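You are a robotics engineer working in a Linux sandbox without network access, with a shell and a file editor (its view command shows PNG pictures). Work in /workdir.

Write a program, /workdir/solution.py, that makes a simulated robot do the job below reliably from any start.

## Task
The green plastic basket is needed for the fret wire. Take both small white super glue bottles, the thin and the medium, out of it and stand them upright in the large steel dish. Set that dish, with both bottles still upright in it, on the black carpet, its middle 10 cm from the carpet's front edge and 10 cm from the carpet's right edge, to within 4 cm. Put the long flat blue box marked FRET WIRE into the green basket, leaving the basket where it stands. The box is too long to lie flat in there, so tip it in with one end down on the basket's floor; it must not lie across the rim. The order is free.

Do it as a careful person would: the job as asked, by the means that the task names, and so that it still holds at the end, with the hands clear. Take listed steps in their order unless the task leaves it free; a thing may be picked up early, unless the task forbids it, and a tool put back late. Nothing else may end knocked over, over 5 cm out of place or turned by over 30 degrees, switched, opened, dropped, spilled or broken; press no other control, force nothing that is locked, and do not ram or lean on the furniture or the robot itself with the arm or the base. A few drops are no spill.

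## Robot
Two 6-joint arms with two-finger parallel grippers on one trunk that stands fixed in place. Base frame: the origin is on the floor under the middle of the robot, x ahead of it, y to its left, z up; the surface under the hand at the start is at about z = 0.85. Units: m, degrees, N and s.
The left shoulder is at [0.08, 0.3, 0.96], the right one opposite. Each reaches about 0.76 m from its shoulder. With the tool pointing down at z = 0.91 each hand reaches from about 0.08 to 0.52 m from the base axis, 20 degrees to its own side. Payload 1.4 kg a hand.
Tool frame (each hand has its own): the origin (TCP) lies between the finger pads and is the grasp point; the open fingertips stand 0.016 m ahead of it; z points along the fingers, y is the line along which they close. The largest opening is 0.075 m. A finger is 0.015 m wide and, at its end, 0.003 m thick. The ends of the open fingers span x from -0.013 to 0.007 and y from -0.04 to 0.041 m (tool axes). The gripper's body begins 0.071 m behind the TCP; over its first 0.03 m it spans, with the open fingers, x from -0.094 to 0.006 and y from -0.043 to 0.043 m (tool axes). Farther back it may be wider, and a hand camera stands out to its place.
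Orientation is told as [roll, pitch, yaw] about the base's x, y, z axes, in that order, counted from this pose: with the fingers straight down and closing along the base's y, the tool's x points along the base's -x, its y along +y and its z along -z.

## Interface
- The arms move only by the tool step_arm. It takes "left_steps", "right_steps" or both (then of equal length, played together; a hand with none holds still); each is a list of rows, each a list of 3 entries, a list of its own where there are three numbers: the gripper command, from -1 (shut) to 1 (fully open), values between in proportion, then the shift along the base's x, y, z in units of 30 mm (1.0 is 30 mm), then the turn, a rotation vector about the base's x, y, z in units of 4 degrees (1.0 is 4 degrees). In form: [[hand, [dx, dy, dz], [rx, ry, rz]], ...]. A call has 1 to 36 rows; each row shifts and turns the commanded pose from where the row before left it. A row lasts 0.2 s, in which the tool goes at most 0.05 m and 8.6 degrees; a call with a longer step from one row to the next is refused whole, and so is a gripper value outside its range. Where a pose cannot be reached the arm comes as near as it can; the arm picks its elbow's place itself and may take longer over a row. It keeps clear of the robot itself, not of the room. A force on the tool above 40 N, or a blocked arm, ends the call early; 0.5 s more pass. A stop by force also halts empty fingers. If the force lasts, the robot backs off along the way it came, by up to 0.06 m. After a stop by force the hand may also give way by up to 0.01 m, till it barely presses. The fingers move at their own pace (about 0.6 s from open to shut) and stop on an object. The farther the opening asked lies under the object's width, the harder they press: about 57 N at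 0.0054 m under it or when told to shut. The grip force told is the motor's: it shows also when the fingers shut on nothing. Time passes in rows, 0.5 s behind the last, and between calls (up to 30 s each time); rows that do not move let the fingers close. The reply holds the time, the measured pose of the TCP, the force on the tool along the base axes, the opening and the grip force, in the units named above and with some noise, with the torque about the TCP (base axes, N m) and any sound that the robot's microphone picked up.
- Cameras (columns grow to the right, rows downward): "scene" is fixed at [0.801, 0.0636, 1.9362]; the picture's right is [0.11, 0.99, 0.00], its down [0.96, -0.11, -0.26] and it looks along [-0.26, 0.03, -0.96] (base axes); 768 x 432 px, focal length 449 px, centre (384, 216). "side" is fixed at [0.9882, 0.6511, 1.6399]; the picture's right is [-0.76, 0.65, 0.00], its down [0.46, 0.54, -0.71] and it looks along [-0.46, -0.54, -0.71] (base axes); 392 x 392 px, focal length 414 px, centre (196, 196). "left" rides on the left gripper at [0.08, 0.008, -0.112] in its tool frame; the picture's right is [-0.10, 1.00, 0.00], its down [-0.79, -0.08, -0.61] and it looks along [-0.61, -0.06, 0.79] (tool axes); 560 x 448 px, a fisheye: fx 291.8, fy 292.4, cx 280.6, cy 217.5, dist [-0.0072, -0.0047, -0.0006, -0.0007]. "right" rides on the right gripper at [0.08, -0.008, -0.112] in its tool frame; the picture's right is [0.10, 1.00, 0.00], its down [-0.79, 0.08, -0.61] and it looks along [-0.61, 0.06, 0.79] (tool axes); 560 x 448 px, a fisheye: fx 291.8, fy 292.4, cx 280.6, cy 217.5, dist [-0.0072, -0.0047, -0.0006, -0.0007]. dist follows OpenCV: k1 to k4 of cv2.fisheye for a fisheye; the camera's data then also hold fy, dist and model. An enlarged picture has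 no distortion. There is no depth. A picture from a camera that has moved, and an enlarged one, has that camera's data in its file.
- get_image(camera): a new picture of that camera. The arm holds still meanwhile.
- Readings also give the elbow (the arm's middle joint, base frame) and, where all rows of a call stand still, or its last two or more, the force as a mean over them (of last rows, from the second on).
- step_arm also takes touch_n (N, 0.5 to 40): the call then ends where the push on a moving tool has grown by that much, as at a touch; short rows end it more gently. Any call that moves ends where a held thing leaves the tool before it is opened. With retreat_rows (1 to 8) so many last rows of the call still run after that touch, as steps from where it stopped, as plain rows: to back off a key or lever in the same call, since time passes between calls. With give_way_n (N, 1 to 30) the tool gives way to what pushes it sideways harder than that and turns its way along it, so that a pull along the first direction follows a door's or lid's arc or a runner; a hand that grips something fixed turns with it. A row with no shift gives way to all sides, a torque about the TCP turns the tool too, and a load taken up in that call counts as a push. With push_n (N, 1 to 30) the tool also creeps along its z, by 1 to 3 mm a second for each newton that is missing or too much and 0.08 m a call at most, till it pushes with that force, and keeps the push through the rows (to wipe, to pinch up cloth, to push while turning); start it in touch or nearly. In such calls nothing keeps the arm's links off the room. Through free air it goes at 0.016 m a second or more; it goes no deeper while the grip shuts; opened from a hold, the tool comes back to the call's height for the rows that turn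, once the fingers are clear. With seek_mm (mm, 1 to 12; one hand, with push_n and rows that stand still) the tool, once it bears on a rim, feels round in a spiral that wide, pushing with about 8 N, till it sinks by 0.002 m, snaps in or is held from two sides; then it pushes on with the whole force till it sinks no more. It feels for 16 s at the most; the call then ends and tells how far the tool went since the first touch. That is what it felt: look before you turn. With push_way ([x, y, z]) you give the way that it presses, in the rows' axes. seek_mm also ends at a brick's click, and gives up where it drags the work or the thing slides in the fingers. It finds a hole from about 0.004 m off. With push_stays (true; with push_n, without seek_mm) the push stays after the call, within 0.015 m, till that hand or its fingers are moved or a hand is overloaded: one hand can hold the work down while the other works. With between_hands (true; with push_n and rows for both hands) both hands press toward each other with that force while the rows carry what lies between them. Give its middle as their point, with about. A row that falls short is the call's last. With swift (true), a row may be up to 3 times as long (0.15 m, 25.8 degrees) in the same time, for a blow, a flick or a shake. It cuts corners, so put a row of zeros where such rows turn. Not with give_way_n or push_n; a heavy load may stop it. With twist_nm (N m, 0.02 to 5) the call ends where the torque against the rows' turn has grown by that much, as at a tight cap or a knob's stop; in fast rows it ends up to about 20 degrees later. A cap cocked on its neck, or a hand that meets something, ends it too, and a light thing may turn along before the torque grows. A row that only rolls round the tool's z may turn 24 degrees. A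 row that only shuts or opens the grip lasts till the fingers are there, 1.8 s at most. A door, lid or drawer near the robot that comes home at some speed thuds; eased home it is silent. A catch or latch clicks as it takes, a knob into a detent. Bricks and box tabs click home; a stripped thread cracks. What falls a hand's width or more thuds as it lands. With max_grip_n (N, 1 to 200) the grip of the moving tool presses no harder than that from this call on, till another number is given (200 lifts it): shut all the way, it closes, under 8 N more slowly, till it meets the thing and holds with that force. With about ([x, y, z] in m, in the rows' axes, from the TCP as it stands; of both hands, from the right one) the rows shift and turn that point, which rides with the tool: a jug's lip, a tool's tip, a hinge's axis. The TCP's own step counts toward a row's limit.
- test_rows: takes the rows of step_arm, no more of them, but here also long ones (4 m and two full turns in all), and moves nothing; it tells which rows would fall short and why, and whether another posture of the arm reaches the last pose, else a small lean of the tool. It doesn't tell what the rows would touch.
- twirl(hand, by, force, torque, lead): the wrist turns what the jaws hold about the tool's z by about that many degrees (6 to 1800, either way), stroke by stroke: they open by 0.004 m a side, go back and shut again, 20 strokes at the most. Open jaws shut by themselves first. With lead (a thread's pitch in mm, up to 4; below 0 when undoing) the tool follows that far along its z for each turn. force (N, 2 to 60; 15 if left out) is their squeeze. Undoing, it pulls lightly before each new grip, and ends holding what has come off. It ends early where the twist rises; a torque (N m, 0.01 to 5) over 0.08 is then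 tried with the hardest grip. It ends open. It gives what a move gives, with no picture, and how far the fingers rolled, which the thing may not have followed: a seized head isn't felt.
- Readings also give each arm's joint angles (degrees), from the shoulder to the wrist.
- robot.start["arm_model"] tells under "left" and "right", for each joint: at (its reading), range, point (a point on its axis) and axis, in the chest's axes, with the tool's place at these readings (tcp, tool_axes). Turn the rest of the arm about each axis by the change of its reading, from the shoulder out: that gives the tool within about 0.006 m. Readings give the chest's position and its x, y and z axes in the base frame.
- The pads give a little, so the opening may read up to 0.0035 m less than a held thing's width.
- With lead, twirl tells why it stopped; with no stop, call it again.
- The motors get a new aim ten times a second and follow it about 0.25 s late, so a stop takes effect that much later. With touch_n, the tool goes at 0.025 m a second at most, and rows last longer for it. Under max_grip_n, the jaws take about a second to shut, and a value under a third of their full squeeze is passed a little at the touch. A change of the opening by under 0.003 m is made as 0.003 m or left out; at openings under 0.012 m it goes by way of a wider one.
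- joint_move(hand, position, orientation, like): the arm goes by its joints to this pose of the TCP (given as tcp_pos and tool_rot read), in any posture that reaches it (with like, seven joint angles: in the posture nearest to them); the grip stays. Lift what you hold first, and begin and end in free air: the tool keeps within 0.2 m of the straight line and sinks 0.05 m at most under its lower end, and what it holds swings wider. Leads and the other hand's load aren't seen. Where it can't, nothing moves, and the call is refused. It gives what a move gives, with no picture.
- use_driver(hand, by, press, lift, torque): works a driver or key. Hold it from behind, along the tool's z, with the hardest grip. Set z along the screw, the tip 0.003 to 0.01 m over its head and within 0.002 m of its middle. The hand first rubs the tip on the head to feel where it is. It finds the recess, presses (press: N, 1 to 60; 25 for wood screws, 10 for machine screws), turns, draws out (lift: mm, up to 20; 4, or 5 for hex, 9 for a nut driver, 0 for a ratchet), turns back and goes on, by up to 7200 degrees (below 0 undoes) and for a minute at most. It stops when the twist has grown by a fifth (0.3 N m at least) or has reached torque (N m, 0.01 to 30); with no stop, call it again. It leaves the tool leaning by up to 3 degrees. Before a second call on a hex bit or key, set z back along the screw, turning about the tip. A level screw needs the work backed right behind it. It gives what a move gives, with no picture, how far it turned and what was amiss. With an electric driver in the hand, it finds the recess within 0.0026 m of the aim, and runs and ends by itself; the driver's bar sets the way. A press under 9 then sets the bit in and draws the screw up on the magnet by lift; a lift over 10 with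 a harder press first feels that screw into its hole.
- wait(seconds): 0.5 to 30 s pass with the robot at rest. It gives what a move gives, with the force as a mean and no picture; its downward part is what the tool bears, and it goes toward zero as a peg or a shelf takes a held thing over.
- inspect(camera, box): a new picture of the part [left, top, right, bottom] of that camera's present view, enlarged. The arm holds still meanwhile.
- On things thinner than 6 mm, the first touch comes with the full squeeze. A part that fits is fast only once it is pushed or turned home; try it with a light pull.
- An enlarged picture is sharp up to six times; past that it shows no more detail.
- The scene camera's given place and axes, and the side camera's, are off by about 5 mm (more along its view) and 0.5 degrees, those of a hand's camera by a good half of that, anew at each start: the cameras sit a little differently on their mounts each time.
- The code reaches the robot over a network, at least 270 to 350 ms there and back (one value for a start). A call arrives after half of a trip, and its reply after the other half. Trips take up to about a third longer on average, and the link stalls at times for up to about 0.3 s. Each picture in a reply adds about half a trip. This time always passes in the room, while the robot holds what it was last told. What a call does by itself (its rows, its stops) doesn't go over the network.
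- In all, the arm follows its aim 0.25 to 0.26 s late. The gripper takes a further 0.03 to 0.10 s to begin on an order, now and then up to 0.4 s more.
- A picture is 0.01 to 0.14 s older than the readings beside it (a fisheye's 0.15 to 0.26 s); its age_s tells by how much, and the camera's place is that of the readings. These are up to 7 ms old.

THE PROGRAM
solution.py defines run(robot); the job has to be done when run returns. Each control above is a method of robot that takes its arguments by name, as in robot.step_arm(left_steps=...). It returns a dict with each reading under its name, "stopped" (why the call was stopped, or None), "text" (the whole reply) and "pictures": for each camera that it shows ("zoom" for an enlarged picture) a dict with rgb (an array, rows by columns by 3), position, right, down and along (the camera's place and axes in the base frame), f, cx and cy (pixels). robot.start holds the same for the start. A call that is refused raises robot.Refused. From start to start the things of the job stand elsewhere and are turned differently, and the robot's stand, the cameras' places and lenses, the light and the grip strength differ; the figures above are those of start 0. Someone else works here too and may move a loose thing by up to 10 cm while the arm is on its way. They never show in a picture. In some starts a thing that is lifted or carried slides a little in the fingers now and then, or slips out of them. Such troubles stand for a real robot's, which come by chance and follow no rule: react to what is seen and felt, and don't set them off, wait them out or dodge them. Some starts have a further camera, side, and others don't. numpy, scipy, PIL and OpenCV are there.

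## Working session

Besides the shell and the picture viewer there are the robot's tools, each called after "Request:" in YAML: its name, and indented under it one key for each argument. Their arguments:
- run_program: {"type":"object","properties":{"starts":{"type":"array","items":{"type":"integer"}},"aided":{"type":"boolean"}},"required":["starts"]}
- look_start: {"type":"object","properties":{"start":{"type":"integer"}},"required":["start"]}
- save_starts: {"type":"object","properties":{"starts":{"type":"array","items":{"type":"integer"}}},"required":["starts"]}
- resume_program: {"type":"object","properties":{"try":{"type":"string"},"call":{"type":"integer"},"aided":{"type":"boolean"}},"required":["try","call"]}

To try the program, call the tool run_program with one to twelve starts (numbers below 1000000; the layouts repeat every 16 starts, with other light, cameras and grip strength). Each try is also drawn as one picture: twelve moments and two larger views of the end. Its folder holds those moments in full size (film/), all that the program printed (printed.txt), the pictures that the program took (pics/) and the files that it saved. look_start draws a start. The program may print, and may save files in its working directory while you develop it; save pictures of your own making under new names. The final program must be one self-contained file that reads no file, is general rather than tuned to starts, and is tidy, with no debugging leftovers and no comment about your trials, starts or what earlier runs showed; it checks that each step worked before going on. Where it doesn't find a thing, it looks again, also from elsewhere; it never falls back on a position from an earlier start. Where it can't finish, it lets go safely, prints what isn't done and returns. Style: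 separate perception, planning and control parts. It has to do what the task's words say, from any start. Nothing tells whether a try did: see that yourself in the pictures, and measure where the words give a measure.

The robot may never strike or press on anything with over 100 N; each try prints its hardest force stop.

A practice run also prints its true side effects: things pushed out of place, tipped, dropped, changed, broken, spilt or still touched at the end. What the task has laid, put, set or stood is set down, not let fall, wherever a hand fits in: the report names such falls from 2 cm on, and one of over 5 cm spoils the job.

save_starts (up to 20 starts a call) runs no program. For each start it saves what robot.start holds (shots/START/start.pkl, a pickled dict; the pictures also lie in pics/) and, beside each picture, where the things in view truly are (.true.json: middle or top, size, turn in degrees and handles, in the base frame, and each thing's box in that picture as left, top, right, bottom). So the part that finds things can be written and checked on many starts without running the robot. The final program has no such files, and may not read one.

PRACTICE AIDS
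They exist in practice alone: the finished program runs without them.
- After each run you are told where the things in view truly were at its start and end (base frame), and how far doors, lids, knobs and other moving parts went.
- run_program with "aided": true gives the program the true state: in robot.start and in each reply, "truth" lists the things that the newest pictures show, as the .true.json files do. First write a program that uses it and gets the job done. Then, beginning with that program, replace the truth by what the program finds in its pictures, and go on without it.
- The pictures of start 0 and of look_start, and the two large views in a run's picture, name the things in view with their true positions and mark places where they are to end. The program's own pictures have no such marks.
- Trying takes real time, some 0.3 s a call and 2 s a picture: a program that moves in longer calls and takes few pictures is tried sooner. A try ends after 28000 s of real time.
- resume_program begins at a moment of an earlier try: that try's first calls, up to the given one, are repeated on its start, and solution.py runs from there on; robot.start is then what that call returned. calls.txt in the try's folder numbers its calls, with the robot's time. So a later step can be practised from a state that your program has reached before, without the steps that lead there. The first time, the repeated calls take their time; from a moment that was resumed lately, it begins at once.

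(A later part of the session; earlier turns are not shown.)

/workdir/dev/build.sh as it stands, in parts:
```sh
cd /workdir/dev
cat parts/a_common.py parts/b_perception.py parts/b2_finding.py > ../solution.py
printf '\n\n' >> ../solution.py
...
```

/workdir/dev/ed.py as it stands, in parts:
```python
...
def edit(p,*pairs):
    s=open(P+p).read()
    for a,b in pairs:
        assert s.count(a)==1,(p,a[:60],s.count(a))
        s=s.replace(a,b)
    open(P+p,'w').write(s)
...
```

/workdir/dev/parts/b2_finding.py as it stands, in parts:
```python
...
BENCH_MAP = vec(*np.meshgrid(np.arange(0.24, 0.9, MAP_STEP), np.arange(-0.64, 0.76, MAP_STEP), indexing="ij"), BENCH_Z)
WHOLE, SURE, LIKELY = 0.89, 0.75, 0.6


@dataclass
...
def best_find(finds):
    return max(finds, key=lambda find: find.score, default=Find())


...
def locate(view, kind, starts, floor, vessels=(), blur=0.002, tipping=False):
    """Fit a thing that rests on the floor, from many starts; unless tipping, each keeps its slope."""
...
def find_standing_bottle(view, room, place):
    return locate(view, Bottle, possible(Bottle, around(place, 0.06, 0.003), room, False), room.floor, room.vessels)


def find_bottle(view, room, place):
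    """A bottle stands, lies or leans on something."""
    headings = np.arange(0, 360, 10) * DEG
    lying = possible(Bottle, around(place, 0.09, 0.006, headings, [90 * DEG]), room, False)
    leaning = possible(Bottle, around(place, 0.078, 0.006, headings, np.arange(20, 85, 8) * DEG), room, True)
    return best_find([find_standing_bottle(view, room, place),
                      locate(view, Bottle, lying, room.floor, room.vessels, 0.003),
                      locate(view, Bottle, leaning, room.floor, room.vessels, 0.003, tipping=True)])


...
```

```bash
cd /workdir && python3 - <<'E'
import sys; sys.path.insert(0,'dev')
from ed import edit
edit('b2_finding.py',
("""WHOLE, SURE, LIKELY = 0.89, 0.75, 0.6
""","""WHOLE, SURE, LIKELY = 0.89, 0.75, 0.6
CHANCE_SCORE = 0.045
"""),
('''    """A bottle stands, lies or leans on something."""
''','''    """A bottle stands, lies or leans on something; among so many poses, a weak fit is taken for chance."""
'''),
("""    return best_find([find_standing_bottle(view, room, place),
                      locate(view, Bottle, lying, room.floor, room.vessels, 0.003),
                      locate(view, Bottle, leaning, room.floor, room.vessels, 0.003, tipping=True)])
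""","""    finds = [find_standing_bottle(view, room, place), locate(view, Bottle, lying, room.floor, room.vessels, 0.003),
             locate(view, Bottle, leaning, room.floor, room.vessels, 0.003, tipping=True)]
    return best_find(find for find in finds if find.score > CHANCE_SCORE)
"""))
E
sh dev/build.sh final; awk 'length>120' solution.py; python3 -c "import solution"; grep -n CHANCE solution.py; cat dev/parts/c_planning.py
```

```text
2063 ../solution.py
652:CHANCE_SCORE = 0.045
788:    return best_find(find for find in finds if find.score > CHANCE_SCORE)
# ======================================================================================
# Planning: kinematics, clearance, grasps and paths
# ======================================================================================

BOTTLE_OPENING, DISH_OPENING, BOX_OPENING, BOX_RELEASE_OPENING = 0.043, 0.036, 0.075, 0.06
DISH_FLARE = 20 * DEG
DISH_CARRY_HEIGHT = 0.022
EMPTY_CAUTION, FILLED_CAUTION = 0.7, 2.5


class Kinematics:
    """Closed-form kinematics of one arm, measured off the robot's arm model.

    The six angles are heading, shoulder, elbow bend, wrist pitch, wrist yaw and roll.
    """

    LEAST_BEND, STEADY_BEND = 12 * DEG, 26 * DEG

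    def __init__(self, model, chest):
        moving = [i for i, (low, high) in enumerate(model["range"]) if high > low]
        at, ranges = np.radians(model["at"])[moving], np.radians(model["range"])[moving]
        point, axis = np.array(model["point"])[moving] + chest, np.array(model["axis"])[moving]
        tool = Pose(np.array(model["tcp"]) + chest, np.array(model["tool_axes"]).T)
        wrist = point[5] + axis[5] * ((point[4] - point[5]) @ axis[5])
        self.base = np.array([point[0, X], point[0, Y], point[1, Z]])
        self.offset, self.upper = length(point[1] - self.base), length(point[2] - point[1])
        self.fore, self.neck = length(point[3] - point[2]), length(wrist - point[3])
        self.wrist, self.zero = tool.rot.T @ (wrist - tool.pos), np.zeros(6)
        self.shunned = []
        back = -tool.rot[:, Z]
        sense = np.sign([axis[0, Z], 1, 1, 1, axis[4] @ np.cross(axis[3], back), axis[5] @ back])
        self.limits = np.sort(self.joints(tool)[:, None] + sense[:, None] * (ranges - at[:, None]))
        self.limits[2, 0] = self.LEAST_BEND

    def adjusted(self, errors):
        """The same arm with twelve errors: a shift of its base, one of its tool and an offset in each joint."""
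        other = copy(self)
        other.base, other.wrist, other.zero = self.base + errors[:3], self.wrist - errors[3:6], errors[6:]
        return other

    def joints(self, tool):
        """Joint angles for tool poses; a pose out of reach gets a negative elbow bend."""
        wrist = tool.pos + tool.rot @ self.wrist - self.base
        heading = np.arctan2(wrist[..., Y], wrist[..., X])
        rot = turn(Z, -heading) @ tool.rot @ TOOL_DOWN
        pitch = np.arctan2(rot[..., X, Z], rot[..., Z, Z])
        yaw = np.arcsin(np.clip(-rot[..., Y, Z], -1, 1))
        roll = np.arctan2(rot[..., Y, X], rot[..., Y, Y])
        out = length(wrist[..., :2]) - self.offset + self.neck * np.sin(pitch)
        up = wrist[..., Z] + self.neck * np.cos(pitch)
        cosine = (out**2 + up**2 - self.upper**2 - self.fore**2) / (2 * self.upper * self.fore)
        bend = np.arccos(np.clip(cosine, -1, 1)) - np.maximum(cosine - 1, 0)
        shoulder = np.arctan2(out, up) - np.arctan2(self.fore * np.sin(bend), self.upper + self.fore * np.cos(bend))
        return np.stack([heading, shoulder, bend, np.pi + pitch - shoulder - bend, yaw, roll], -1) - self.zero

    def steadied(self, joints):
        """The same with the wrist drawn in if the arm is nearly straight, as its readings are then unsteady."""
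        return joints + np.maximum(self.STEADY_BEND - joints[..., 2:3], 0) * [0, -0.5, 1, -0.5, 0, 0]

    def nearest(self, tool):
        """Steady joint angles within their ranges; at a limit the orientation gives way before the place does."""
        for _ in range(6):
            joints = np.clip(self.steadied(self.joints(tool)), *(self.limits + [DEG, -DEG]).T)
            tool = Pose(tool.pos, self.tool(joints).rot)
        return joints

    def tool(self, joints):
        heading, shoulder, bend, nod, yaw, roll = np.moveaxis(joints + self.zero, -1, 0)
        pitch = shoulder + bend + nod - np.pi
        out = self.upper * np.sin(shoulder) + self.fore * np.sin(shoulder + bend) - self.neck * np.sin(pitch)
        up = self.upper * np.cos(shoulder) + self.fore * np.cos(shoulder + bend) - self.neck * np.cos(pitch)
        rot = turn(Z, heading) @ turn(Y, pitch) @ turn(X, yaw) @ turn(Z, roll) @ TOOL_DOWN
        wrist = vec((out + self.offset) * np.cos(heading), (out + self.offset) * np.sin(heading), up)
        return Pose(self.base + wrist - rot @ self.wrist, rot)

    def spare(self, joints):
        """The angle by which the tightest joint stays inside its range."""
        return np.minimum(joints - self.limits[:, 0], self.limits[:, 1] - joints).min(-1)

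    def reach(self, *tools):
        """The least spare angle over several poses, or several arrays of poses."""
        return np.min(np.broadcast_arrays(*[self.spare(self.joints(tool)) for tool in tools]), 0)

    def disliked(self, tool):
        """A penalty for poses near those at which this arm has failed before."""
        apart = [length(self.joints(tool) - joints) for joints in self.shunned]
        return 2 * sum(shortfall(angle, 40 * DEG) for angle in apart)

    def lift(self, joints, height):
        """A path that lifts the tool straight up as far as it reaches, and then by the shoulder."""
        tool = self.tool(joints)
        straight = self.joints(line(tool, tool.shifted(height * UP)))
        beyond = (self.spare(straight) < DEG) | (straight[:, 2] < self.STEADY_BEND)
        straight = straight[:max(1, np.argmax(np.append(beyond, True)))]
        missing = tool.pos[Z] + height - self.tool(straight[-1]).pos[Z]
        swung = self.steadied(straight[-1]) - [0, missing / length(tool.pos - self.base), 0, 0, 0, 0]
        return np.concatenate([straight, joint_line(straight[-1], swung)[1:]])

    @property
    def parked(self):
        """Joint angles that swing the arm aside, out of the scene camera's way."""
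        return np.radians([np.sign(self.base[Y]) * 80, 5, 85, 65, 0, 0])


def in_hand(thing, grip):
    """The balls of a held thing in the tool frame; grip is the tool's pose on the thing."""
    return balls(grip.inverse().place(thing.BALLS[:, :3]), thing.BALLS[:, 3])


def shortfall(value, ample):
    """A rating that is 0 where a value is ample and falls, ever faster, to -1 where it is nil."""
    return -np.maximum(1 - value / ample, 0) ** 2


def reach_merit(spare):
    return np.where(spare > 3 * DEG, 2 * shortfall(spare, 18 * DEG), -np.inf)


def rate(kin, room, shape, *tools, ground=True):
    """Merit of arrays of tool poses that belong together; minus infinity if one is impossible."""
    rating = reach_merit(kin.reach(*tools)) + kin.disliked(tools[0])
    able = np.isfinite(rating)
    if able.any():
        gap = np.min([room.clearance(tool[able], shape, ground) for tool in tools], 0)
        rating[able] += np.where(gap > -0.007, 5 * shortfall(gap, 0.015) + 2000 * np.minimum(gap, 0), -np.inf)
    return rating


def joint_line(*stops):
    """Closely spaced joint angles along straight lines through the given ones."""
    parts = [stops[0][None]]
    for a, b in zip(stops, stops[1:]):
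        parts.append(np.linspace(a, b, int(abs(b - a).max() / (1.5 * DEG)) + 2)[1:])
    return np.concatenate(parts)


def free_path(kin, room, shape, start, end):
    """The lowest joint path from start to end that stays well clear of everything, or None."""
    ends = kin.tool(np.array([start, end]))
    end_gaps = room.clearance(ends, shape)
    heights = (0, 0.02, 0.04, 0.07, 0.11, 0.16)
    for ample, leeway in ((0.025, 0.003), (0.015, 0.006), (0.008, 0.012)):
        for first, last in sorted(zip(*grid(heights, heights)), key=sum):
            rise, fall = kin.lift(start, first), kin.lift(end, last)[::-1]
            path = np.concatenate([rise, joint_line(rise[-1], fall[0])[1:-1], fall])
            tools = kin.tool(path)
            from_ends = length((tools.pos[:, None] - ends.pos)[..., :2])
            needed = np.minimum(ample, (end_gaps - leeway + 0.2 * from_ends).min(-1))
            if (room.clearance(tools, shape) > needed).all():
                return path
    return None


@dataclass
class Transfer:
    """One arm takes a thing at start by a grip (the tool's pose on it) and sets it at goal."""

    side: str
    grip: Pose
    opening: float
    start: Pose
    goal: Pose
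    merit: float
    route: Pose = None


def best_of(plans):
    return max((plan for plan in plans if plan and np.isfinite(plan.merit)), key=lambda plan: plan.merit, default=None)


def lift_height(room, thing):
    """How far a thing has to rise to clear the walls round it."""
    foot = thing.pose.place(thing.BALLS[:, :3])[:, Z].min() - 0.003
    walls = [vessel.pose.pos[Z] + vessel.HEIGHT for vessel in room.vessels
             if vessel.encloses(thing.pose.place(thing.BALLS[:, :3])).any()]
    return max(walls + [foot + 0.02]) + 0.016 - foot


# ---- bottles -------------------------------------------------------------------------

SPOT_ANGLES = np.arange(0, 360, 20) * DEG
SPOTS = vec(0.029 * np.cos(SPOT_ANGLES), 0.029 * np.sin(SPOT_ANGLES), Dish.FLOOR)


def bottle_grip(height, heading, pitch):
    return Pose(height * UP, turn(Z, heading) @ turn(Y, -pitch) @ TOOL_DOWN)


def bottle_approach(tool):
    """Where the hand looks on its way to a bottle: well above the nozzle, then beside it."""
    return tool.backed(0.04).raised(0.07), tool.raised(0.04)


def bottle_descent(tool):
    """Where a held bottle waits above its place: well above the dish's rim, then just above it."""
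    return tool.backed(0.03).shifted(0.055 * UP), tool.shifted(0.045 * UP)


def bottle_grips(arms, room, bottle):
    """For each arm and each way of holding a bottle, the best heading; as transfers without a goal."""
    if bottle.upright:
        holds = grid([0.048], [0.0], [BOTTLE_OPENING], np.arange(20, 56, 5) * DEG)
    else:
        holds = grid([0.036, 0.05], [0.0, 0.006], [BOTTLE_OPENING, 0.037], np.arange(-100, 101, 10) * DEG)
    others, alone = room.without(bottle), Room(room.carpet, [Bottle(Pose())])
    plans = []
    for height, back, opening, pitch in zip(*holds):
        grips, shape = bottle_grip(height, np.arange(0, 360, 5) * DEG, pitch).backed(back), Hand.shape(opening)
        if alone.clearance(grips[0], shape, ground=False) < 0.003:
            continue
        tools = bottle.pose @ grips
        poses = tools, tools.raised(0.02), *bottle_approach(tools), tools.shifted(lift_height(room, bottle) * UP)
        liking = (-0.8 * abs(abs(pitch) - 30 * DEG) - 40 * back - 100 * (BOTTLE_OPENING - opening)
                  - 5 * bottle.upright * max(pitch - 45 * DEG, 0))
        for side, kin in arms.items():
            rating = rate(kin, others, shape, *poses) + liking
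            plans.append(Transfer(side, grips[rating.argmax()], opening, bottle.pose, None, rating.max()))
    return sorted((plan for plan in plans if np.isfinite(plan.merit)), key=lambda plan: -plan.merit)


def filling_merits(arms, room, bottles, places):
    """How well the bottles can be taken, in the given order, and stood in a dish at each place."""
    spots = Pose(places[:, None] + Dish.FLOOR * UP, turn(Z, np.arange(0, 360, 20) * DEG))
    total = np.zeros(len(places))
    for bottle in bottles:
        best, plans, room = np.full(len(places), -np.inf), bottle_grips(arms, room, bottle), room.without(bottle)
        for plan in plans:
            kin, tools = arms[plan.side], spots[best < plan.merit] @ plan.grip
            rating = np.minimum(rate(kin, room, Hand.BODY, tools), reach_merit(kin.reach(*bottle_descent(tools))))
            best[best < plan.merit] = np.maximum(best[best < plan.merit], plan.merit + rating.max(-1))
        total += best
    return total


def filling_merit(arms, room, bottles, places):
    """The same for the better order."""
    return np.max([filling_merits(arms, room, order, places) for order in permutations(bottles)], 0)


def bottle_goals(kin, room, dish, grip, opening):
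    """Poses for standing a bottle in the dish, by spot (rows) and heading, and their merits."""
    goals = Pose((dish.pose.pos + SPOTS)[:, None], turn(Z, np.arange(0, 360, 15) * DEG))
    tools = goals @ grip
    rating = rate(kin, room, Hand.shape(opening), tools, *bottle_descent(tools), bottle_approach(tools)[0])
    gap = room.without(dish).clearance(goals[:, 0], Bottle.BALLS, ground=False)
    return goals, rating + np.where(gap > 0.006, 3 * shortfall(gap, 0.03), -np.inf)[:, None]


def spot_merits(arms, room, dish, second_to_come):
    """How well a bottle on each spot leaves room for the hand that carries the dish, and for the second bottle."""
    merits = np.zeros(len(SPOTS))
    carry = plan_dish_to_goal(arms, room.without(*room.all(Bottle)), dish)
    if carry:
        tool = carry.start @ carry.grip
        way, shape = line(tool, *dish_approach(tool)[::-1]), Hand.shape(DISH_OPENING)
        for index, spot in enumerate(SPOTS):
            standing = Room(room.carpet, [Bottle(Pose(dish.pose.pos + spot))])
            merits[index] = 2 * shortfall(standing.clearance(way, shape, ground=False).min(), 0.028)
    if not second_to_come:
        return merits
    usual, ahead = bottle_grip(0.048, 0.0, 35 * DEG), []
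    for spot in SPOTS:
        later = room.without(*room.all(Bottle)).plus(Bottle(Pose(dish.pose.pos + spot)))
        ahead.append(max((bottle_goals(kin, later, dish, usual, BOTTLE_OPENING)[1].max(-1) + merits).max()
                         for kin in arms.values()))
    return merits + np.maximum(ahead, -10)


def with_bottle_goal(arms, room, plan, dish, spots):
    """The transfer with the best goal in the dish for its grip."""
    goals, rating = bottle_goals(arms[plan.side], room, dish, plan.grip, plan.opening)
    rating += spots[:, None]
    return replace(plan, goal=goals[np.unravel_index(rating.argmax(), rating.shape)], merit=plan.merit + rating.max())


def plan_bottle(arms, room, bottle, dish, spots):
    """The best way to stand a bottle in the dish."""
    best = None
    for plan in bottle_grips(arms, room, bottle):
        if best is None or plan.merit + spots.max() > best.merit:
            best = best_of([best, with_bottle_goal(arms, room.without(bottle), plan, dish, spots)])
    return best


def open_places(room, bare):
    """The bare places at which something of the dish's size would stay clear of the things."""
    return bare[room.clearance(Pose(bare), Dish.BALLS, ground=False) > 0.012]


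def relay_goals(kin, room, plan, places):
    """Poses for laying a held bottle down, nozzle toward the arm, or standing it up, and their merits."""
    index, heading = grid(np.arange(len(places)), np.arange(0, 360, 30) * DEG)
    standing = Pose(places[index], turn(Z, heading))
    index, swerve = grid(np.arange(len(places)), np.arange(-120, 121, 20) * DEG)
    inward, pointing = kin.base - places[index], plan.grip.rot[:, Z]
    bed = Pose(places[index] + Bottle.LENGTH / 2 * UP, turn(Z, np.arctan2(inward[:, Y], inward[:, X]) + swerve))
    lying = bed @ Pose([-0.045, 0, 0], turn(Y, np.pi / 2) @ turn(Z, -np.arctan2(pointing[Y], pointing[X])))
    again = bed @ Pose([0, 0, 0.005], turn(Y, 35 * DEG) @ TOOL_DOWN)
    regrip = rate(kin, room, Hand.shape(BOTTLE_OPENING), again, *bottle_approach(again), ground=False)
    for goals, later in ((standing, 0.0), (lying, regrip - 0.5 * abs(swerve) - 1)):
        tools = goals @ plan.grip
        rating = rate(kin, room, Hand.shape(plan.opening), tools, *bottle_descent(tools), *bottle_approach(tools))
        yield goals, rating + later - 4 * length(goals.pos - plan.start.pos)


def plan_bottle_relay(arms, room, bottle, dish, spots, bare):
    """Put a bottle on a bare place from which it can be stood in the dish; the merit counts that, too."""
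    others = room.without(bottle)
    places = open_places(others, bare)
    plans = []
    for plan in bottle_grips(arms, room, bottle)[:10] if len(places) else ():
        for goals, rating in relay_goals(arms[plan.side], others, plan, places):
            plans.append(replace(plan, goal=goals[rating.argmax()], merit=plan.merit + rating.max()))
    best, later = None, others.without(*(other for other in others.all(Bottle) if not other.stands_in(dish)))
    for plan in sorted(plans, key=lambda plan: -plan.merit)[:6]:
        if np.isfinite(plan.merit) and (best is None or plan.merit > best.merit + 4):
            relayed = Bottle(plan.goal)
            onward = plan_bottle(arms, later.plus(relayed), relayed, dish, np.zeros(len(SPOTS)))
            best = best_of([best, onward and replace(plan, merit=plan.merit + onward.merit + spots.max())])
    return best


def hindrance(arms, room, bottle, other):
    """How much harder another bottle makes it to take this one."""
    def ease(scene):
        return max((plan.merit for plan in bottle_grips(arms, scene, bottle)), default=-40)

    return ease(room.without(other)) - ease(room)


# ---- the dish ------------------------------------------------------------------------

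DISH_TILTS = np.arange(0, 56, 5) * DEG
DISH_YAWS = np.arange(0, 360, 10) * DEG


def dish_grip(tilt, sense):
    """A pinch on the wall at the dish's +x side, tilted along the wall by tilt.

    The wall is met by the middle of the widening pads, so that the dish does not swing as they shut.
    """
    rot = turn(Y, DISH_FLARE) @ turn(Z, -sense * np.pi / 2) @ turn(Y, -tilt) @ TOOL_DOWN
    tip = rot @ np.array([Hand.FRONT_EDGE, 0, Hand.TIP])
    z = Dish.FLOOR + 0.005 - tip[Z]
    middle = 0.0042 * (1 - tilt / (60 * DEG))
    return Pose([Dish.wall_radius(z), np.sign(rot[Y, X]) * middle, z], rot)


def dish_approach(tool):
    """Where the hand looks on its way to the dish's wall: well above the rim, then just above it."""
    return tool.backed(0.065).shifted(0.03 * UP), tool.backed(0.03).shifted(0.018 * UP)


def dish_stations(kin, room, grip, places):
    """Merit of gripping the dish at each place (rows), from each direction (columns)."""
    tools = Pose(places[:, None], turn(Z, DISH_YAWS)) @ grip
    return rate(kin, room, Hand.shape(DISH_OPENING), tools, *dish_approach(tools), tools.shifted(0.03 * UP))


def overflight(room, ways):
    """The risk of carrying the dish over other things, along each of several ways."""
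    below, strides = vec(ways[..., X], ways[..., Y], BENCH_Z + 0.007), length(np.gradient(ways, axis=1))
    return sum((30 if isinstance(thing, Basket) else 10) * (thing.distance(below) < Dish.FOOT_RADIUS) * strides
               for thing in room.things).sum(-1) if room.things else np.zeros(len(ways))


def dish_route(kin, room, grip, start, end, caution):
    """Poses along which the dish goes low from start to end, round what is in the way.

    Returns the route and its risk, or None. It is a risk to pass over other things or toward the
    bench's front edge; height and length count by caution.
    """
    shape = np.vstack([Hand.shape(Dish.WALL), in_hand(Dish, grip)])
    lowest = max(start.pos[Z], end.pos[Z]) + DISH_CARRY_HEIGHT
    a, b = vec(*start.pos[:2], lowest), vec(*end.pos[:2], lowest)
    share = np.linspace(0, 1, 31)[:, None]
    across, along = grid(np.arange(-0.4, 0.41, 0.04), [-0.4, 0, 0.4])
    bows = across[:, None] * np.cross(UP, b - a) / max(length(b - a), 1e-3) + along[:, None] * (b - a)
    places = a + share * (b - a) + 2 * share * (1 - share) * bows[:, None]
    routes = Pose(places, turn(Z, start.yaw + share[:, 0] * wrapped(end.yaw - start.yaw)))
    routes = routes[kin.reach(routes @ grip).min(-1) > 2 * DEG]
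    if not len(routes.pos):
        return None
    tools = routes @ grip
    end_gaps = room.clearance(tools[0, [0, -1]], shape)
    needed = np.minimum(0.016, (end_gaps - 0.002 + 0.15 * length(routes.pos[..., None, :] - [a, b])).min(-1))
    rises = np.zeros(needed.shape)
    blocked = np.ones(needed.shape, bool)
    for rise in (0.0, 0.007, 0.015, 0.025, 0.04, 0.06, 0.085, 0.12):
        rises[blocked] = rise
        blocked[blocked] = room.clearance(tools[blocked].shifted(rise * UP), shape) < needed[blocked]
    apart = length(routes.pos[:, :, None] - routes.pos[:, None])
    rises = np.maximum((rises[:, None] - 0.5 * np.maximum(apart - 0.02, 0)).max(-1), 0)
    risk = overflight(room, routes.pos) + caution * 0.8 * length(np.diff(routes.pos, axis=1)).sum(-1)
    routes = routes.shifted(rises[..., None] * UP)
    spare = kin.reach(routes @ grip).min(-1)
    frontward = min(a[X], b[X]) - routes.pos[..., X].min(-1)
    risk += caution * 25 * rises.max(-1) + 80 * frontward - 1.5 * shortfall(spare, 10 * DEG)
    risk[blocked.any(-1) | (spare < 2 * DEG)] = np.inf
    return (routes[risk.argmin()], risk.min()) if np.isfinite(risk.min()) else None


def dish_options(arms):
    """Every arm with every grip on the dish, and how much that grip is liked."""
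    for side, kin in arms.items():
        for tilt, sense in zip(*grid(DISH_TILTS, (-1, 1))):
            yield side, kin, dish_grip(tilt, sense), -1.5 * abs(tilt - 15 * DEG)


def plan_dish(arms, room, dish, places, bonus, caution, tries=8):
    """The best way to carry the dish with what is in it to one of the places, each with its bonus."""
    around, away = room.without(dish), room.without(*room.group(dish))
    swing = abs(wrapped(DISH_YAWS[:, None] - DISH_YAWS))
    plans = []
    for side, kin, grip, liking in dish_options(arms):
        at_end = dish_stations(kin, away, grip, places) + bonus[:, None]
        if np.isfinite(at_end).any():
            at_start = dish_stations(kin, around, grip, dish.pose.pos[None])[0]
            total = at_start[:, None, None] + at_end - 0.3 * swing[:, None] + liking
            first, place, last = np.unravel_index(total.argmax(), total.shape)
            start = Pose(dish.pose.pos, turn(Z, DISH_YAWS[first]))
            goal = Pose(places[place], turn(Z, DISH_YAWS[last]))
            plans.append(Transfer(side, grip, DISH_OPENING, start, goal, total.max()))
    best = None
    for plan in sorted(plans, key=lambda plan: -plan.merit)[:tries]:
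        if np.isfinite(plan.merit) and (best is None or plan.merit > best.merit):
            found = dish_route(arms[plan.side], away, plan.grip, plan.start, plan.goal, caution)
            if found:
                best = best_of([best, replace(plan, route=found[0], merit=plan.merit - found[1])])
    return best


def goal_places(arms, carpet):
    """The goal, and places a little short of it that are easier to reach, with a penalty each."""
    short = np.arange(0.005, 0.026, 0.005)
    places, penalties = [carpet.goal[None]], [[0.0]]
    for kin in arms.values():
        inward = vec(*(kin.base - carpet.goal)[:2])
        places.append(carpet.goal + short[:, None] * inward / length(inward))
        penalties.append(-(short / 0.016) ** 2)
    return np.vstack(places), np.concatenate(penalties)


def plan_dish_to_goal(arms, room, dish, tries=8):
    return plan_dish(arms, room, dish, *goal_places(arms, room.carpet), FILLED_CAUTION, tries)


def plan_dish_staging(arms, room, dish, bare, caution):
    """Carry the dish to one of the bare places from which it can be filled and taken to the goal.

    The merit counts the filling and the way on to the goal, too.
    """
    bottles, load = room.all(Bottle), room.group(dish)[1:]
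    around, later = room.without(dish, *load), room.without(dish, *bottles)
    places = open_places(around, bare[length(bare - dish.pose.pos) > 0.05])
    comfort = (filling_merit(arms, around, [bottle for bottle in around.all(Bottle) if bottle.upright], places)
               + 3 * shortfall(around.clearance(Pose(places), Dish.BALLS, ground=False), 0.04))
    if not all(bottle.upright for bottle in bottles):
        comfort -= 30 * np.maximum(np.min([length(places - kin.base) for kin in arms.values()], 0) - 0.48, 0)
    places, comfort = places[np.isfinite(comfort)], comfort[np.isfinite(comfort)]
    if not len(places):
        return None
    goals, penalties = goal_places(arms, room.carpet)
    onward, hither = np.full((2, len(places)), -np.inf)
    for _, kin, grip, liking in dish_options(arms):
        at_goal = (dish_stations(kin, later, grip, goals).max(-1) + penalties).max()
        at_start = dish_stations(kin, room.without(dish), grip, dish.pose.pos[None]).max()
        if np.isfinite(max(at_goal, at_start)):
            between = dish_stations(kin, later, grip, places).max(-1) + liking
            onward, hither = np.maximum(onward, between + at_goal), np.maximum(hither, between + at_start)
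    promise = comfort + onward + hither - 1.5 * length(places - room.carpet.goal)
    for end in (dish.pose.pos, room.carpet.goal):
        promise -= 0.5 * overflight(later, np.linspace(places, end, 20, axis=1))
    plans = []
    while np.isfinite(promise).any() and len(plans) < 14:
        index = promise.argmax()
        promise[length(places - places[index]) < 0.045] = -np.inf
        staged = Dish(Pose(places[index]))
        final = plan_dish_to_goal(arms, later.plus(staged), staged, tries=4)
        bonus = np.array([comfort[index] + final.merit]) if final else None
        plans.append(final and plan_dish(arms, room, dish, places[[index]], bonus, caution))
    return best_of(plans)


# ---- the box -------------------------------------------------------------------------

def box_grip(along, facing, lean):
    """A pinch across the box, whose -x end is the one that will go down."""
    rot = turn(Z, facing) @ turn(Y, -lean) @ TOOL_DOWN
    tips = np.array([[Hand.FRONT_EDGE, 0, Hand.TIP], [Hand.back_edge(0.0), 0, Hand.TIP]])
    return Pose(vec(along, 0, 0.002 - (rot[..., Z, :] @ tips.T).min(-1)), rot)


def box_approach(tool):
    return tool.backed(0.085), tool.backed(0.04)


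def box_descent(tool):
    return tool.shifted(0.088 * UP)


def box_rest(basket, quarter):
    """The box with one end on the basket's floor and its underside just over the facing rim."""
    inner = (Basket.WIDTH if quarter % 2 else Basket.LENGTH) - 2 * Basket.WALL
    run = inner - 0.021
    slope = np.arctan2(Basket.HEIGHT - Basket.FLOOR, run) + 3 * DEG
    foot = Pose([inner / 2 - run, 0, Basket.FLOOR], turn(Y, -slope))
    return basket.pose @ Pose(rot=turn(Z, quarter * np.pi / 2)) @ foot @ Pose([Box.LENGTH / 2, 0, 0])


def box_goals(kin, room, basket, grips):
    """Each way for the box to rest in the basket, with the merit of putting it so by each grip."""
    for quarter in range(4):
        goal = box_rest(basket, quarter)
        tools = goal @ grips
        rating = rate(kin, room, Hand.shape(BOX_RELEASE_OPENING), tools, *box_approach(tools), box_descent(tools))
        yield goal, rating - 0.5 * (quarter % 2)


def box_grips(arms, room, box):
    """For each arm, each end of the box and each opening, a transfer with an array of grips and their merits."""
    along, facing, lean = grid(np.arange(-0.015, 0.061, 0.015), [0, np.pi], np.arange(-75, 76, 5) * DEG)
    grips = box_grip(along, facing, lean)
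    liking = -1.2 * abs(lean - 5 * DEG) - 8 * abs(along - 0.015) - 60 * np.maximum(abs(along - 0.015) - 0.015, 0)
    for flip, opening in zip(*grid([0, np.pi], [BOX_OPENING, BOX_RELEASE_OPENING])):
        start = box.pose @ Pose(rot=turn(Z, flip))
        tools = start @ grips
        gap = room.clearance(tools, Hand.BODY)
        comfort = liking - 100 * (BOX_OPENING - opening) + np.where(gap > 0.003, 3 * shortfall(gap, 0.015), -np.inf)
        for side, kin in arms.items():
            rating = rate(kin, room.without(box), Hand.shape(opening), tools, *box_approach(tools),
                          tools.shifted(lift_height(room, box) * UP), ground=False)
            yield Transfer(side, grips, opening, start, None, rating + comfort)


def plan_box(arms, room, box, basket):
    """The best way to take the box and tip it into the basket."""
    plans = []
    for options in box_grips(arms, room, box):
        for goal, rating in box_goals(arms[options.side], room.without(box), basket, options.grip):
            total = options.merit + rating
            plans.append(replace(options, grip=options.grip[total.argmax()], goal=goal, merit=total.max()))
    return best_of(plans)


def plan_box_relay(arms, room, box, basket, bare):
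    """Lay the box on a bare place from which it can be tipped into the basket; the merit counts that, too."""
    others = room.without(box)
    places = open_places(others, bare)
    index, heading = grid(np.arange(len(places)), np.arange(0, 360, 30) * DEG)
    goals = Pose(places[index], turn(Z, heading))
    plans = []
    for options in box_grips(arms, room, box) if len(places) else ():
        grip = options.grip[options.merit.argmax()]
        tools = goals @ grip
        rating = rate(arms[options.side], others, Hand.shape(BOX_OPENING), tools, *box_approach(tools),
                      box_descent(tools), ground=False)
        rating += options.merit.max() - 6 * length(goals.pos - basket.pose.pos)
        rating[others.clearance(tools, Hand.BODY) < 0.003] = -np.inf
        for good in np.argsort(-rating)[:40:8]:
            plans.append(replace(options, grip=grip, goal=goals[good], merit=rating[good]))
    best = None
    for plan in sorted(plans, key=lambda plan: -plan.merit)[:20]:
        if np.isfinite(plan.merit) and (best is None or plan.merit > best.merit):
            relayed = Box(plan.goal)
            onward = plan_box(arms, others.plus(relayed), relayed, basket)
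            best = best_of([best, onward and replace(plan, merit=plan.merit + onward.merit)])
    return best
```

Request:
run_program:
  starts: [248,249,250,251,252,253,254,255]

```text
start 248: the program ran to its end; ended at 425 s after 185 calls; force stops 0; side effects: none; picture: runs/035_start248/film.png
truly, at the start (base frame, m): thin super glue bottle middle [0.502, 0.16, 0.883], turned -90.0 degrees; parts dish top [0.55, -0.054, 0.864], turned 153.0 degrees; medium super glue bottle middle [0.502, 0.1, 0.883], turned -90.0 degrees; steel parts dish middle [0.55, -0.054, 0.871], turned 153.0 degrees; black bench carpet top [0.79, 0.3, 0.856], turned -90.0 degrees; fret wire box middle [0.439, 0.499, 0.857], turned -73.0 degrees; used battery box middle [0.502, 0.13, 0.885], turned -90.0 degrees; glue nozzle cap middle [0.502, 0.16, 0.94], turned -90.0 degrees; glue nozzle cap middle [0.502, 0.1, 0.938], turned -90.0 degrees
truly, at the end (base frame, m): thin super glue bottle middle [0.739, 0.165, 0.899], turned -37.0 degrees; parts dish top [0.727, 0.191, 0.87], turned 151.0 degrees; medium super glue bottle middle [0.717, 0.219, 0.899], turned -49.0 degrees; steel parts dish middle [0.727, 0.191, 0.877], turned 151.0 degrees; black bench carpet top [0.79, 0.3, 0.856], turned -90.0 degrees; fret wire box middle [0.501, 0.119, 0.899], turned 180.0 degrees; used battery box middle [0.502, 0.13, 0.885], turned -90.0 degrees
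truly, parts that move: multimeter dial turns from 0 (shut) to 180 (open) degrees: 0 at the start, 0 to 0 on the way, 0 at the end
The job is done.

start 249: the program ran to its end; ended at 396 s after 164 calls; force stops 0; side effects: none; picture: runs/035_start249/film.png
truly, at the start (base frame, m): thin super glue bottle middle [0.452, 0.068, 0.883], turned -90.0 degrees; parts dish top [0.477, -0.186, 0.864], turned 146.0 degrees; medium super glue bottle middle [0.452, 0.008, 0.883], turned -90.0 degrees; steel parts dish middle [0.477, -0.186, 0.871], turned 146.0 degrees; black bench carpet top [0.74, 0.3, 0.856], turned -90.0 degrees; fret wire box middle [0.401, 0.411, 0.857], turned -118.0 degrees; used battery box middle [0.452, 0.038, 0.885], turned -90.0 degrees; glue nozzle cap middle [0.452, 0.068, 0.94], turned -90.0 degrees; glue nozzle cap middle [0.452, 0.008, 0.938], turned -90.0 degrees
truly, at the end (base frame, m): thin super glue bottle middle [0.667, 0.172, 0.899], turned 163.0 degrees; parts dish top [0.689, 0.184, 0.87], turned 147.0 degrees; medium super glue bottle middle [0.711, 0.192, 0.899], turned 157.0 degrees; steel parts dish middle [0.689, 0.184, 0.877], turned 147.0 degrees; black bench carpet top [0.74, 0.3, 0.856], turned -90.0 degrees; fret wire box middle [0.452, 0.027, 0.899], turned 180.0 degrees; used battery box middle [0.452, 0.038, 0.885], turned -90.0 degrees
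truly, parts that move: multimeter dial turns from 0 (shut) to 180 (open) degrees: 0 at the start, 0 to 0 on the way, 0 at the end
The job is done.

start 250: the program ran to its end; ended at 445 s after 180 calls; force stops 0; side effects: none; picture: runs/035_start250/film.png
truly, at the start (base frame, m): thin super glue bottle middle [0.452, -0.064, 0.883], turned -90.0 degrees; parts dish top [0.492, -0.374, 0.864], turned -20.0 degrees; medium super glue bottle middle [0.452, -0.124, 0.883], turned -90.0 degrees; steel parts dish middle [0.492, -0.374, 0.871], turned -20.0 degrees; black bench carpet top [0.74, 0.3, 0.856], turned -90.0 degrees; fret wire box middle [0.536, 0.145, 0.857], turned 6.0 degrees; used battery box middle [0.452, -0.094, 0.885], turned -90.0 degrees; glue nozzle cap middle [0.452, -0.124, 0.938], turned -90.0 degrees; glue nozzle cap middle [0.452, -0.064, 0.94], turned -90.0 degrees
truly, at the end (base frame, m): thin super glue bottle middle [0.651, 0.177, 0.899], turned 151.0 degrees; parts dish top [0.677, 0.182, 0.87], turned -10.0 degrees; medium super glue bottle middle [0.702, 0.187, 0.899], turned -175.0 degrees; steel parts dish middle [0.677, 0.182, 0.877], turned -10.0 degrees; black bench carpet top [0.74, 0.3, 0.856], turned -90.0 degrees; fret wire box middle [0.452, -0.105, 0.899], turned 0.0 degrees; used battery box middle [0.452, -0.094, 0.885], turned -90.0 degrees
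truly, parts that move: multimeter dial turns from 0 (shut) to 180 (open) degrees: 0 at the start, 0 to 0 on the way, 0 at the end
The job is done.

start 251: the program ran to its end; ended at 353 s after 148 calls; force stops 0; side effects: none; picture: runs/035_start251/film.png
truly, at the start (base frame, m): thin super glue bottle middle [0.452, 0.101, 0.883], turned -90.0 degrees; parts dish top [0.513, -0.152, 0.864], turned -93.0 degrees; medium super glue bottle middle [0.452, 0.041, 0.883], turned -90.0 degrees; steel parts dish middle [0.513, -0.152, 0.871], turned -93.0 degrees; black bench carpet top [0.74, 0.3, 0.856], turned -90.0 degrees; fret wire box middle [0.489, 0.271, 0.857], turned -162.0 degrees; used battery box middle [0.452, 0.071, 0.885], turned -90.0 degrees; glue nozzle cap middle [0.452, 0.101, 0.94], turned -90.0 degrees; glue nozzle cap middle [0.452, 0.041, 0.938], turned -90.0 degrees
truly, at the end (base frame, m): thin super glue bottle middle [0.653, 0.168, 0.899], turned 153.0 degrees; parts dish top [0.673, 0.179, 0.87], turned -87.0 degrees; medium super glue bottle middle [0.7, 0.191, 0.899], turned 169.0 degrees; steel parts dish middle [0.673, 0.179, 0.877], turned -87.0 degrees; black bench carpet top [0.74, 0.3, 0.856], turned -90.0 degrees; fret wire box middle [0.449, 0.06, 0.899], turned 180.0 degrees; used battery box middle [0.452, 0.071, 0.885], turned -90.0 degrees
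truly, parts that move: multimeter dial turns from 0 (shut) to 180 (open) degrees: 0 at the start, 0 to 0 on the way, 0 at the end
The job is done.

start 252: the program ran to its end; ended at 445 s after 186 calls; force stops 0; side effects: none; picture: runs/035_start252/film.png
truly, at the start (base frame, m): thin super glue bottle middle [0.502, -0.021, 0.883], turned -90.0 degrees; parts dish top [0.532, -0.298, 0.864], turned -40.0 degrees; medium super glue bottle middle [0.502, -0.081, 0.883], turned -90.0 degrees; steel parts dish middle [0.532, -0.298, 0.871], turned -40.0 degrees; black bench carpet top [0.79, 0.3, 0.856], turned -90.0 degrees; fret wire box middle [0.475, 0.324, 0.857], turned 171.0 degrees; used battery box middle [0.502, -0.051, 0.885], turned -90.0 degrees; glue nozzle cap middle [0.502, -0.081, 0.938], turned -90.0 degrees; glue nozzle cap middle [0.502, -0.021, 0.94], turned -90.0 degrees
truly, at the end (base frame, m): thin super glue bottle middle [0.737, 0.158, 0.899], turned -119.0 degrees; parts dish top [0.728, 0.181, 0.87], turned -1.0 degrees; medium super glue bottle middle [0.725, 0.2, 0.899], turned -166.0 degrees; steel parts dish middle [0.728, 0.181, 0.877], turned -1.0 degrees; black bench carpet top [0.79, 0.3, 0.856], turned -90.0 degrees; fret wire box middle [0.503, -0.062, 0.899], turned 0.0 degrees; used battery box middle [0.502, -0.051, 0.885], turned -90.0 degrees
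truly, parts that move: multimeter dial turns from 0 (shut) to 180 (open) degrees: 0 at the start, 0 to 0 on the way, 0 at the end
Setback: the right arm stopped in row 23 (right hand): the held thing left the tool; the commanded pose is now the measured one.
The job is done.

start 253: the program ran to its end; ended at 330 s after 152 calls; force stops 0; side effects: none; picture: runs/035_start253/film.png
truly, at the start (base frame, m): thin super glue bottle middle [0.502, 0.064, 0.883], turned -90.0 degrees; parts dish top [0.526, -0.225, 0.864], turned -166.0 degrees; medium super glue bottle middle [0.502, 0.004, 0.883], turned -90.0 degrees; steel parts dish middle [0.526, -0.225, 0.871], turned -166.0 degrees; black bench carpet top [0.79, 0.15, 0.856], turned -90.0 degrees; fret wire box middle [0.553, 0.217, 0.857], turned -140.0 degrees; used battery box middle [0.502, 0.034, 0.885], turned -90.0 degrees; glue nozzle cap middle [0.502, 0.064, 0.94], turned -90.0 degrees; glue nozzle cap middle [0.502, 0.004, 0.938], turned -90.0 degrees
truly, at the end (base frame, m): thin super glue bottle middle [0.709, -0.002, 0.899], turned 161.0 degrees; parts dish top [0.718, 0.027, 0.87], turned -168.0 degrees; medium super glue bottle middle [0.733, 0.051, 0.899], turned 157.0 degrees; steel parts dish middle [0.718, 0.027, 0.877], turned -168.0 degrees; black bench carpet top [0.79, 0.15, 0.856], turned -90.0 degrees; fret wire box middle [0.503, 0.02, 0.899], turned 179.0 degrees; used battery box middle [0.505, 0.031, 0.885], turned -91.0 degrees
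truly, parts that move: multimeter dial turns from 0 (shut) to 180 (open) degrees: 0 at the start, 0 to 0 on the way, 0 at the end
The job is done.

start 254: the program ran to its end; ended at 452 s after 191 calls; force stops 0; side effects: none; picture: runs/035_start254/film.png
truly, at the start (base frame, m): thin super glue bottle middle [0.502, -0.077, 0.883], turned -90.0 degrees; parts dish top [0.536, -0.38, 0.864], turned 81.0 degrees; medium super glue bottle middle [0.502, -0.137, 0.883], turned -90.0 degrees; steel parts dish middle [0.536, -0.38, 0.871], turned 81.0 degrees; black bench carpet top [0.79, 0.3, 0.856], turned -90.0 degrees; fret wire box middle [0.453, 0.235, 0.857], turned 128.0 degrees; used battery box middle [0.502, -0.107, 0.885], turned -90.0 degrees; glue nozzle cap middle [0.502, -0.137, 0.938], turned -90.0 degrees; glue nozzle cap middle [0.502, -0.077, 0.94], turned -90.0 degrees
truly, at the end (base frame, m): thin super glue bottle middle [0.742, 0.215, 0.899], turned -179.0 degrees; parts dish top [0.733, 0.191, 0.87], turned 71.0 degrees; medium super glue bottle middle [0.74, 0.16, 0.899], turned -141.0 degrees; steel parts dish middle [0.733, 0.191, 0.877], turned 71.0 degrees; black bench carpet top [0.79, 0.3, 0.856], turned -90.0 degrees; fret wire box middle [0.502, -0.118, 0.899], turned 0.0 degrees; used battery box middle [0.502, -0.107, 0.885], turned -90.0 degrees
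The job is done.

start 255: the program ran to its end; ended at 424 s after 184 calls; force stops 0; side effects: none; picture: runs/035_start255/film.png
truly, at the start (base frame, m): thin super glue bottle middle [0.502, -0.007, 0.883], turned -90.0 degrees; parts dish top [0.57, -0.24, 0.864], turned 162.0 degrees; medium super glue bottle middle [0.502, -0.067, 0.883], turned -90.0 degrees; steel parts dish middle [0.57, -0.24, 0.871], turned 162.0 degrees; black bench carpet top [0.79, 0.3, 0.856], turned -90.0 degrees; fret wire box middle [0.448, 0.27, 0.857], turned -122.0 degrees; used battery box middle [0.502, -0.037, 0.885], turned -90.0 degrees; glue nozzle cap middle [0.502, -0.067, 0.938], turned -90.0 degrees; glue nozzle cap middle [0.502, -0.007, 0.94], turned -90.0 degrees
truly, at the end (base frame, m): thin super glue bottle middle [0.72, 0.176, 0.899], turned 171.0 degrees; parts dish top [0.735, 0.191, 0.87], turned 175.0 degrees; medium super glue bottle middle [0.75, 0.212, 0.899], turned -150.0 degrees; steel parts dish middle [0.735, 0.191, 0.877], turned 175.0 degrees; black bench carpet top [0.79, 0.3, 0.856], turned -90.0 degrees; fret wire box middle [0.523, -0.039, 0.908], turned -90.0 degrees; used battery box middle [0.503, -0.037, 0.885], turned -90.0 degrees
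truly, parts that move: multimeter dial turns from 0 (shut) to 180 (open) degrees: 0 at the start, 0 to 0 on the way, 0 at the end
The job is done.
```

View /workdir/runs/035_start252/film.png

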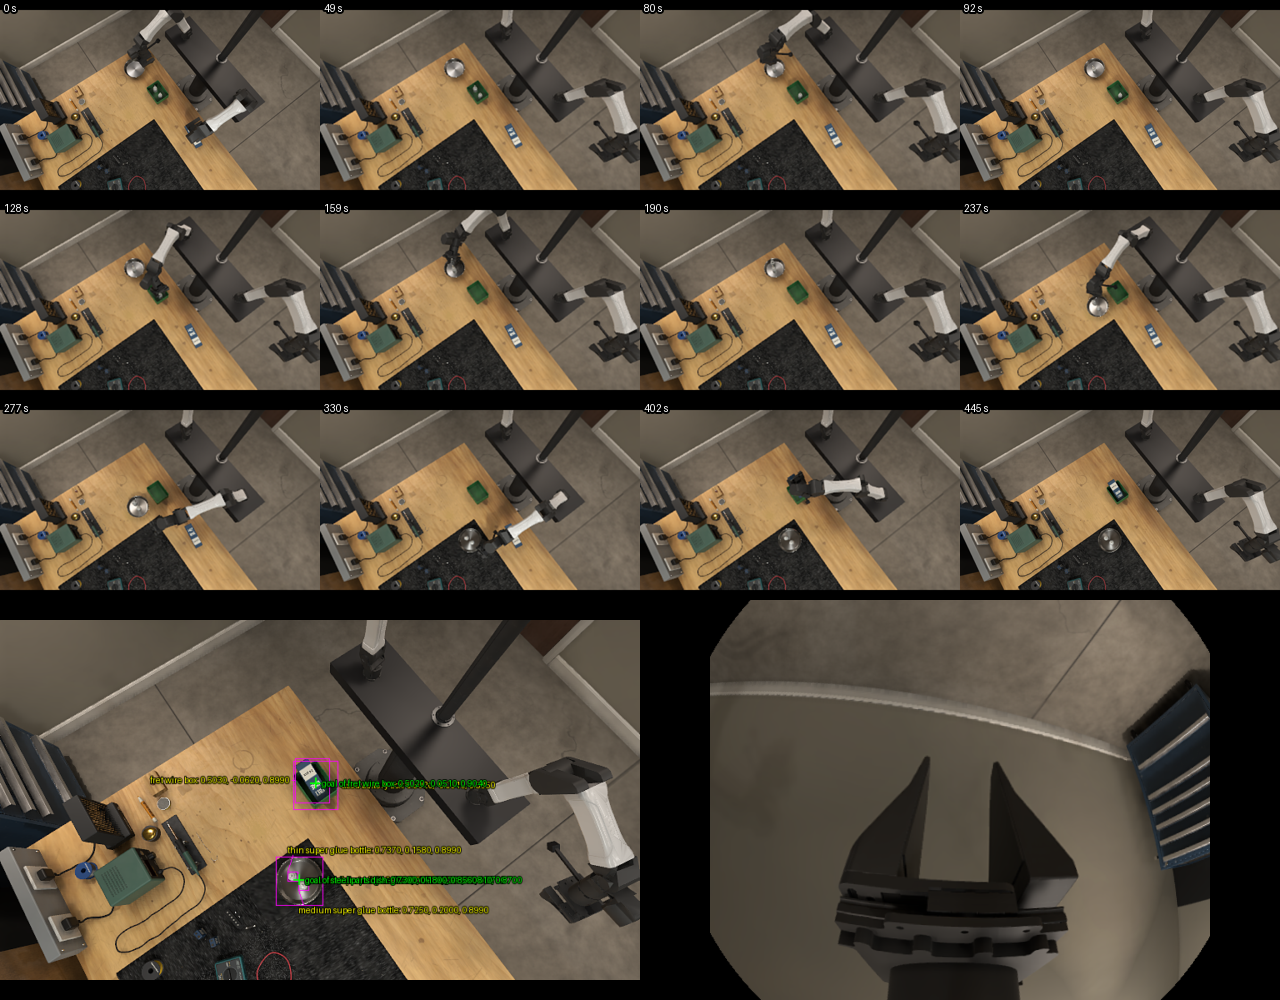

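```bash
cd /workdir; ls runs/035_start252 runs/035_start252/film; cat dev/summ.py; grep -n -i "stopp\|left the tool" runs/035_start252/calls.txt | head
```

```text
runs/035_start252:
calls.txt
film
film.png
pics
printed.txt
solution.py

runs/035_start252/film:
00_0s.png
01_49s.png
02_80s.png
03_92s.png
04_128s.png
05_159s.png
06_190s.png
07_237s.png
08_277s.png
09_330s.png
10_402s.png
11_445s.png
import sys,glob,re
for d in sorted(glob.glob('/workdir/runs/'+sys.argv[1]),key=lambda s:(s.split('/')[-1][:3],int(s.split('start')[-1]))):
    try: L=open(d+'/debug.txt').read().splitlines()
    except FileNotFoundError: print(d,'no debug'); continue
    out=[]
    for l in L:
        if l.startswith('PLAN'): p=l.split(); out.append('\n  %s %s m%s'%(p[1],p[2][0].upper(),p[4])+(' top'+l.split('top ')[1][:5] if 'top' in l else ''))
        elif 'align' in l: out.append('a%s/%s%s'%(l.split('change ')[1].split('.')[0],l.split(' q ')[1][1:4] if l.split(' q ')[1][0]=='0' else '1','' if ' ok ' in l else 'NO'))
        elif 'borne' in l: out.append('b%.0f'%(1000*float(l.split()[2])))
        elif 'TRUE down' in l: out.append('down(%s)'%','.join(x.split()[-1][1:] for x in l.split('|')))
        elif 'grip' in l and l.startswith('   grip'): out.append('g'+l.split(']')[1].replace(' q ','/').strip())
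        elif 'STOP' in l: out.append('<'+l.strip()[5:100].replace('_slipping<','').replace('the held thing left the tool','slip')+'>')
        elif l.startswith(('Setback','Giving','Not','The job')) or 'confirms' in l or 'PUT BACK' in l: out.append('<'+l.strip().replace('Setback: the ','S:').replace('the held thing left the tool','slip')[:48]+'>')
    print(d.split('/')[-1],' '.join(out))
```

```bash
cd /workdir && sed -n 1,60p runs/035_start252/calls.txt | cut -c1-110; ls runs/035_start252/pics | head -40
```

```text
1 2.1 s step_arm
2 4.4 s step_arm
3 9.2 s step_arm
4 13.8 s step_arm
5 14.2 s get_image
6 15.1 s inspect
7 16.7 s inspect
8 17.4 s inspect
9 49.2 s step_arm
10 57.1 s step_arm
11 57.5 s get_image
12 60.9 s step_arm
13 62.1 s step_arm
14 63.4 s step_arm
15 63.8 s get_image
16 66.1 s step_arm
17 68.3 s step_arm
18 70.6 s step_arm
19 73.1 s step_arm
20 79.6 s step_arm
21 81.5 s step_arm
22 83.4 s step_arm
23 86.4 s step_arm
24 91.5 s step_arm
25 91.9 s get_image
26 92.5 s inspect
27 93.5 s inspect
28 94.2 s inspect
29 111.9 s step_arm
30 120.0 s step_arm
31 121.7 s step_arm
32 122.0 s get_image
33 125.3 s step_arm
34 125.7 s get_image
35 128.1 s step_arm
36 129.3 s step_arm
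37 130.6 s step_arm
38 132.7 s step_arm
39 135.0 s step_arm
40 137.4 s step_arm
41 143.1 s step_arm
42 143.4 s get_image
43 146.4 s step_arm
44 148.3 s step_arm
45 149.8 s step_arm
46 151.1 s step_arm
47 152.3 s step_arm
48 153.7 s step_arm
49 154.9 s step_arm
50 156.6 s step_arm
51 157.9 s step_arm
52 159.1 s step_arm
53 162.4 s step_arm
54 168.3 s step_arm
55 168.6 s get_image
56 169.2 s inspect
57 171.0 s inspect
58 171.7 s inspect
59 190.2 s step_arm
60 195.5 s step_arm
000_left.json
000_left.png
000_right.json
000_right.png
000_scene.json
000_scene.png
000_side.json
000_side.png
006_scene.json
006_scene.png
007_zoom.json
007_zoom.png
008_zoom.json
008_zoom.png
009_zoom.json
009_zoom.png
014_right.json
014_right.png
019_right.json
019_right.png
033_scene.json
033_scene.png
034_zoom.json
034_zoom.png
035_zoom.json
035_zoom.png
036_zoom.json
036_zoom.png
042_right.json
042_right.png
044_right.json
044_right.png
055_right.json
055_right.png
071_scene.json
071_scene.png
072_zoom.json
072_zoom.png
073_zoom.json
073_zoom.png
```

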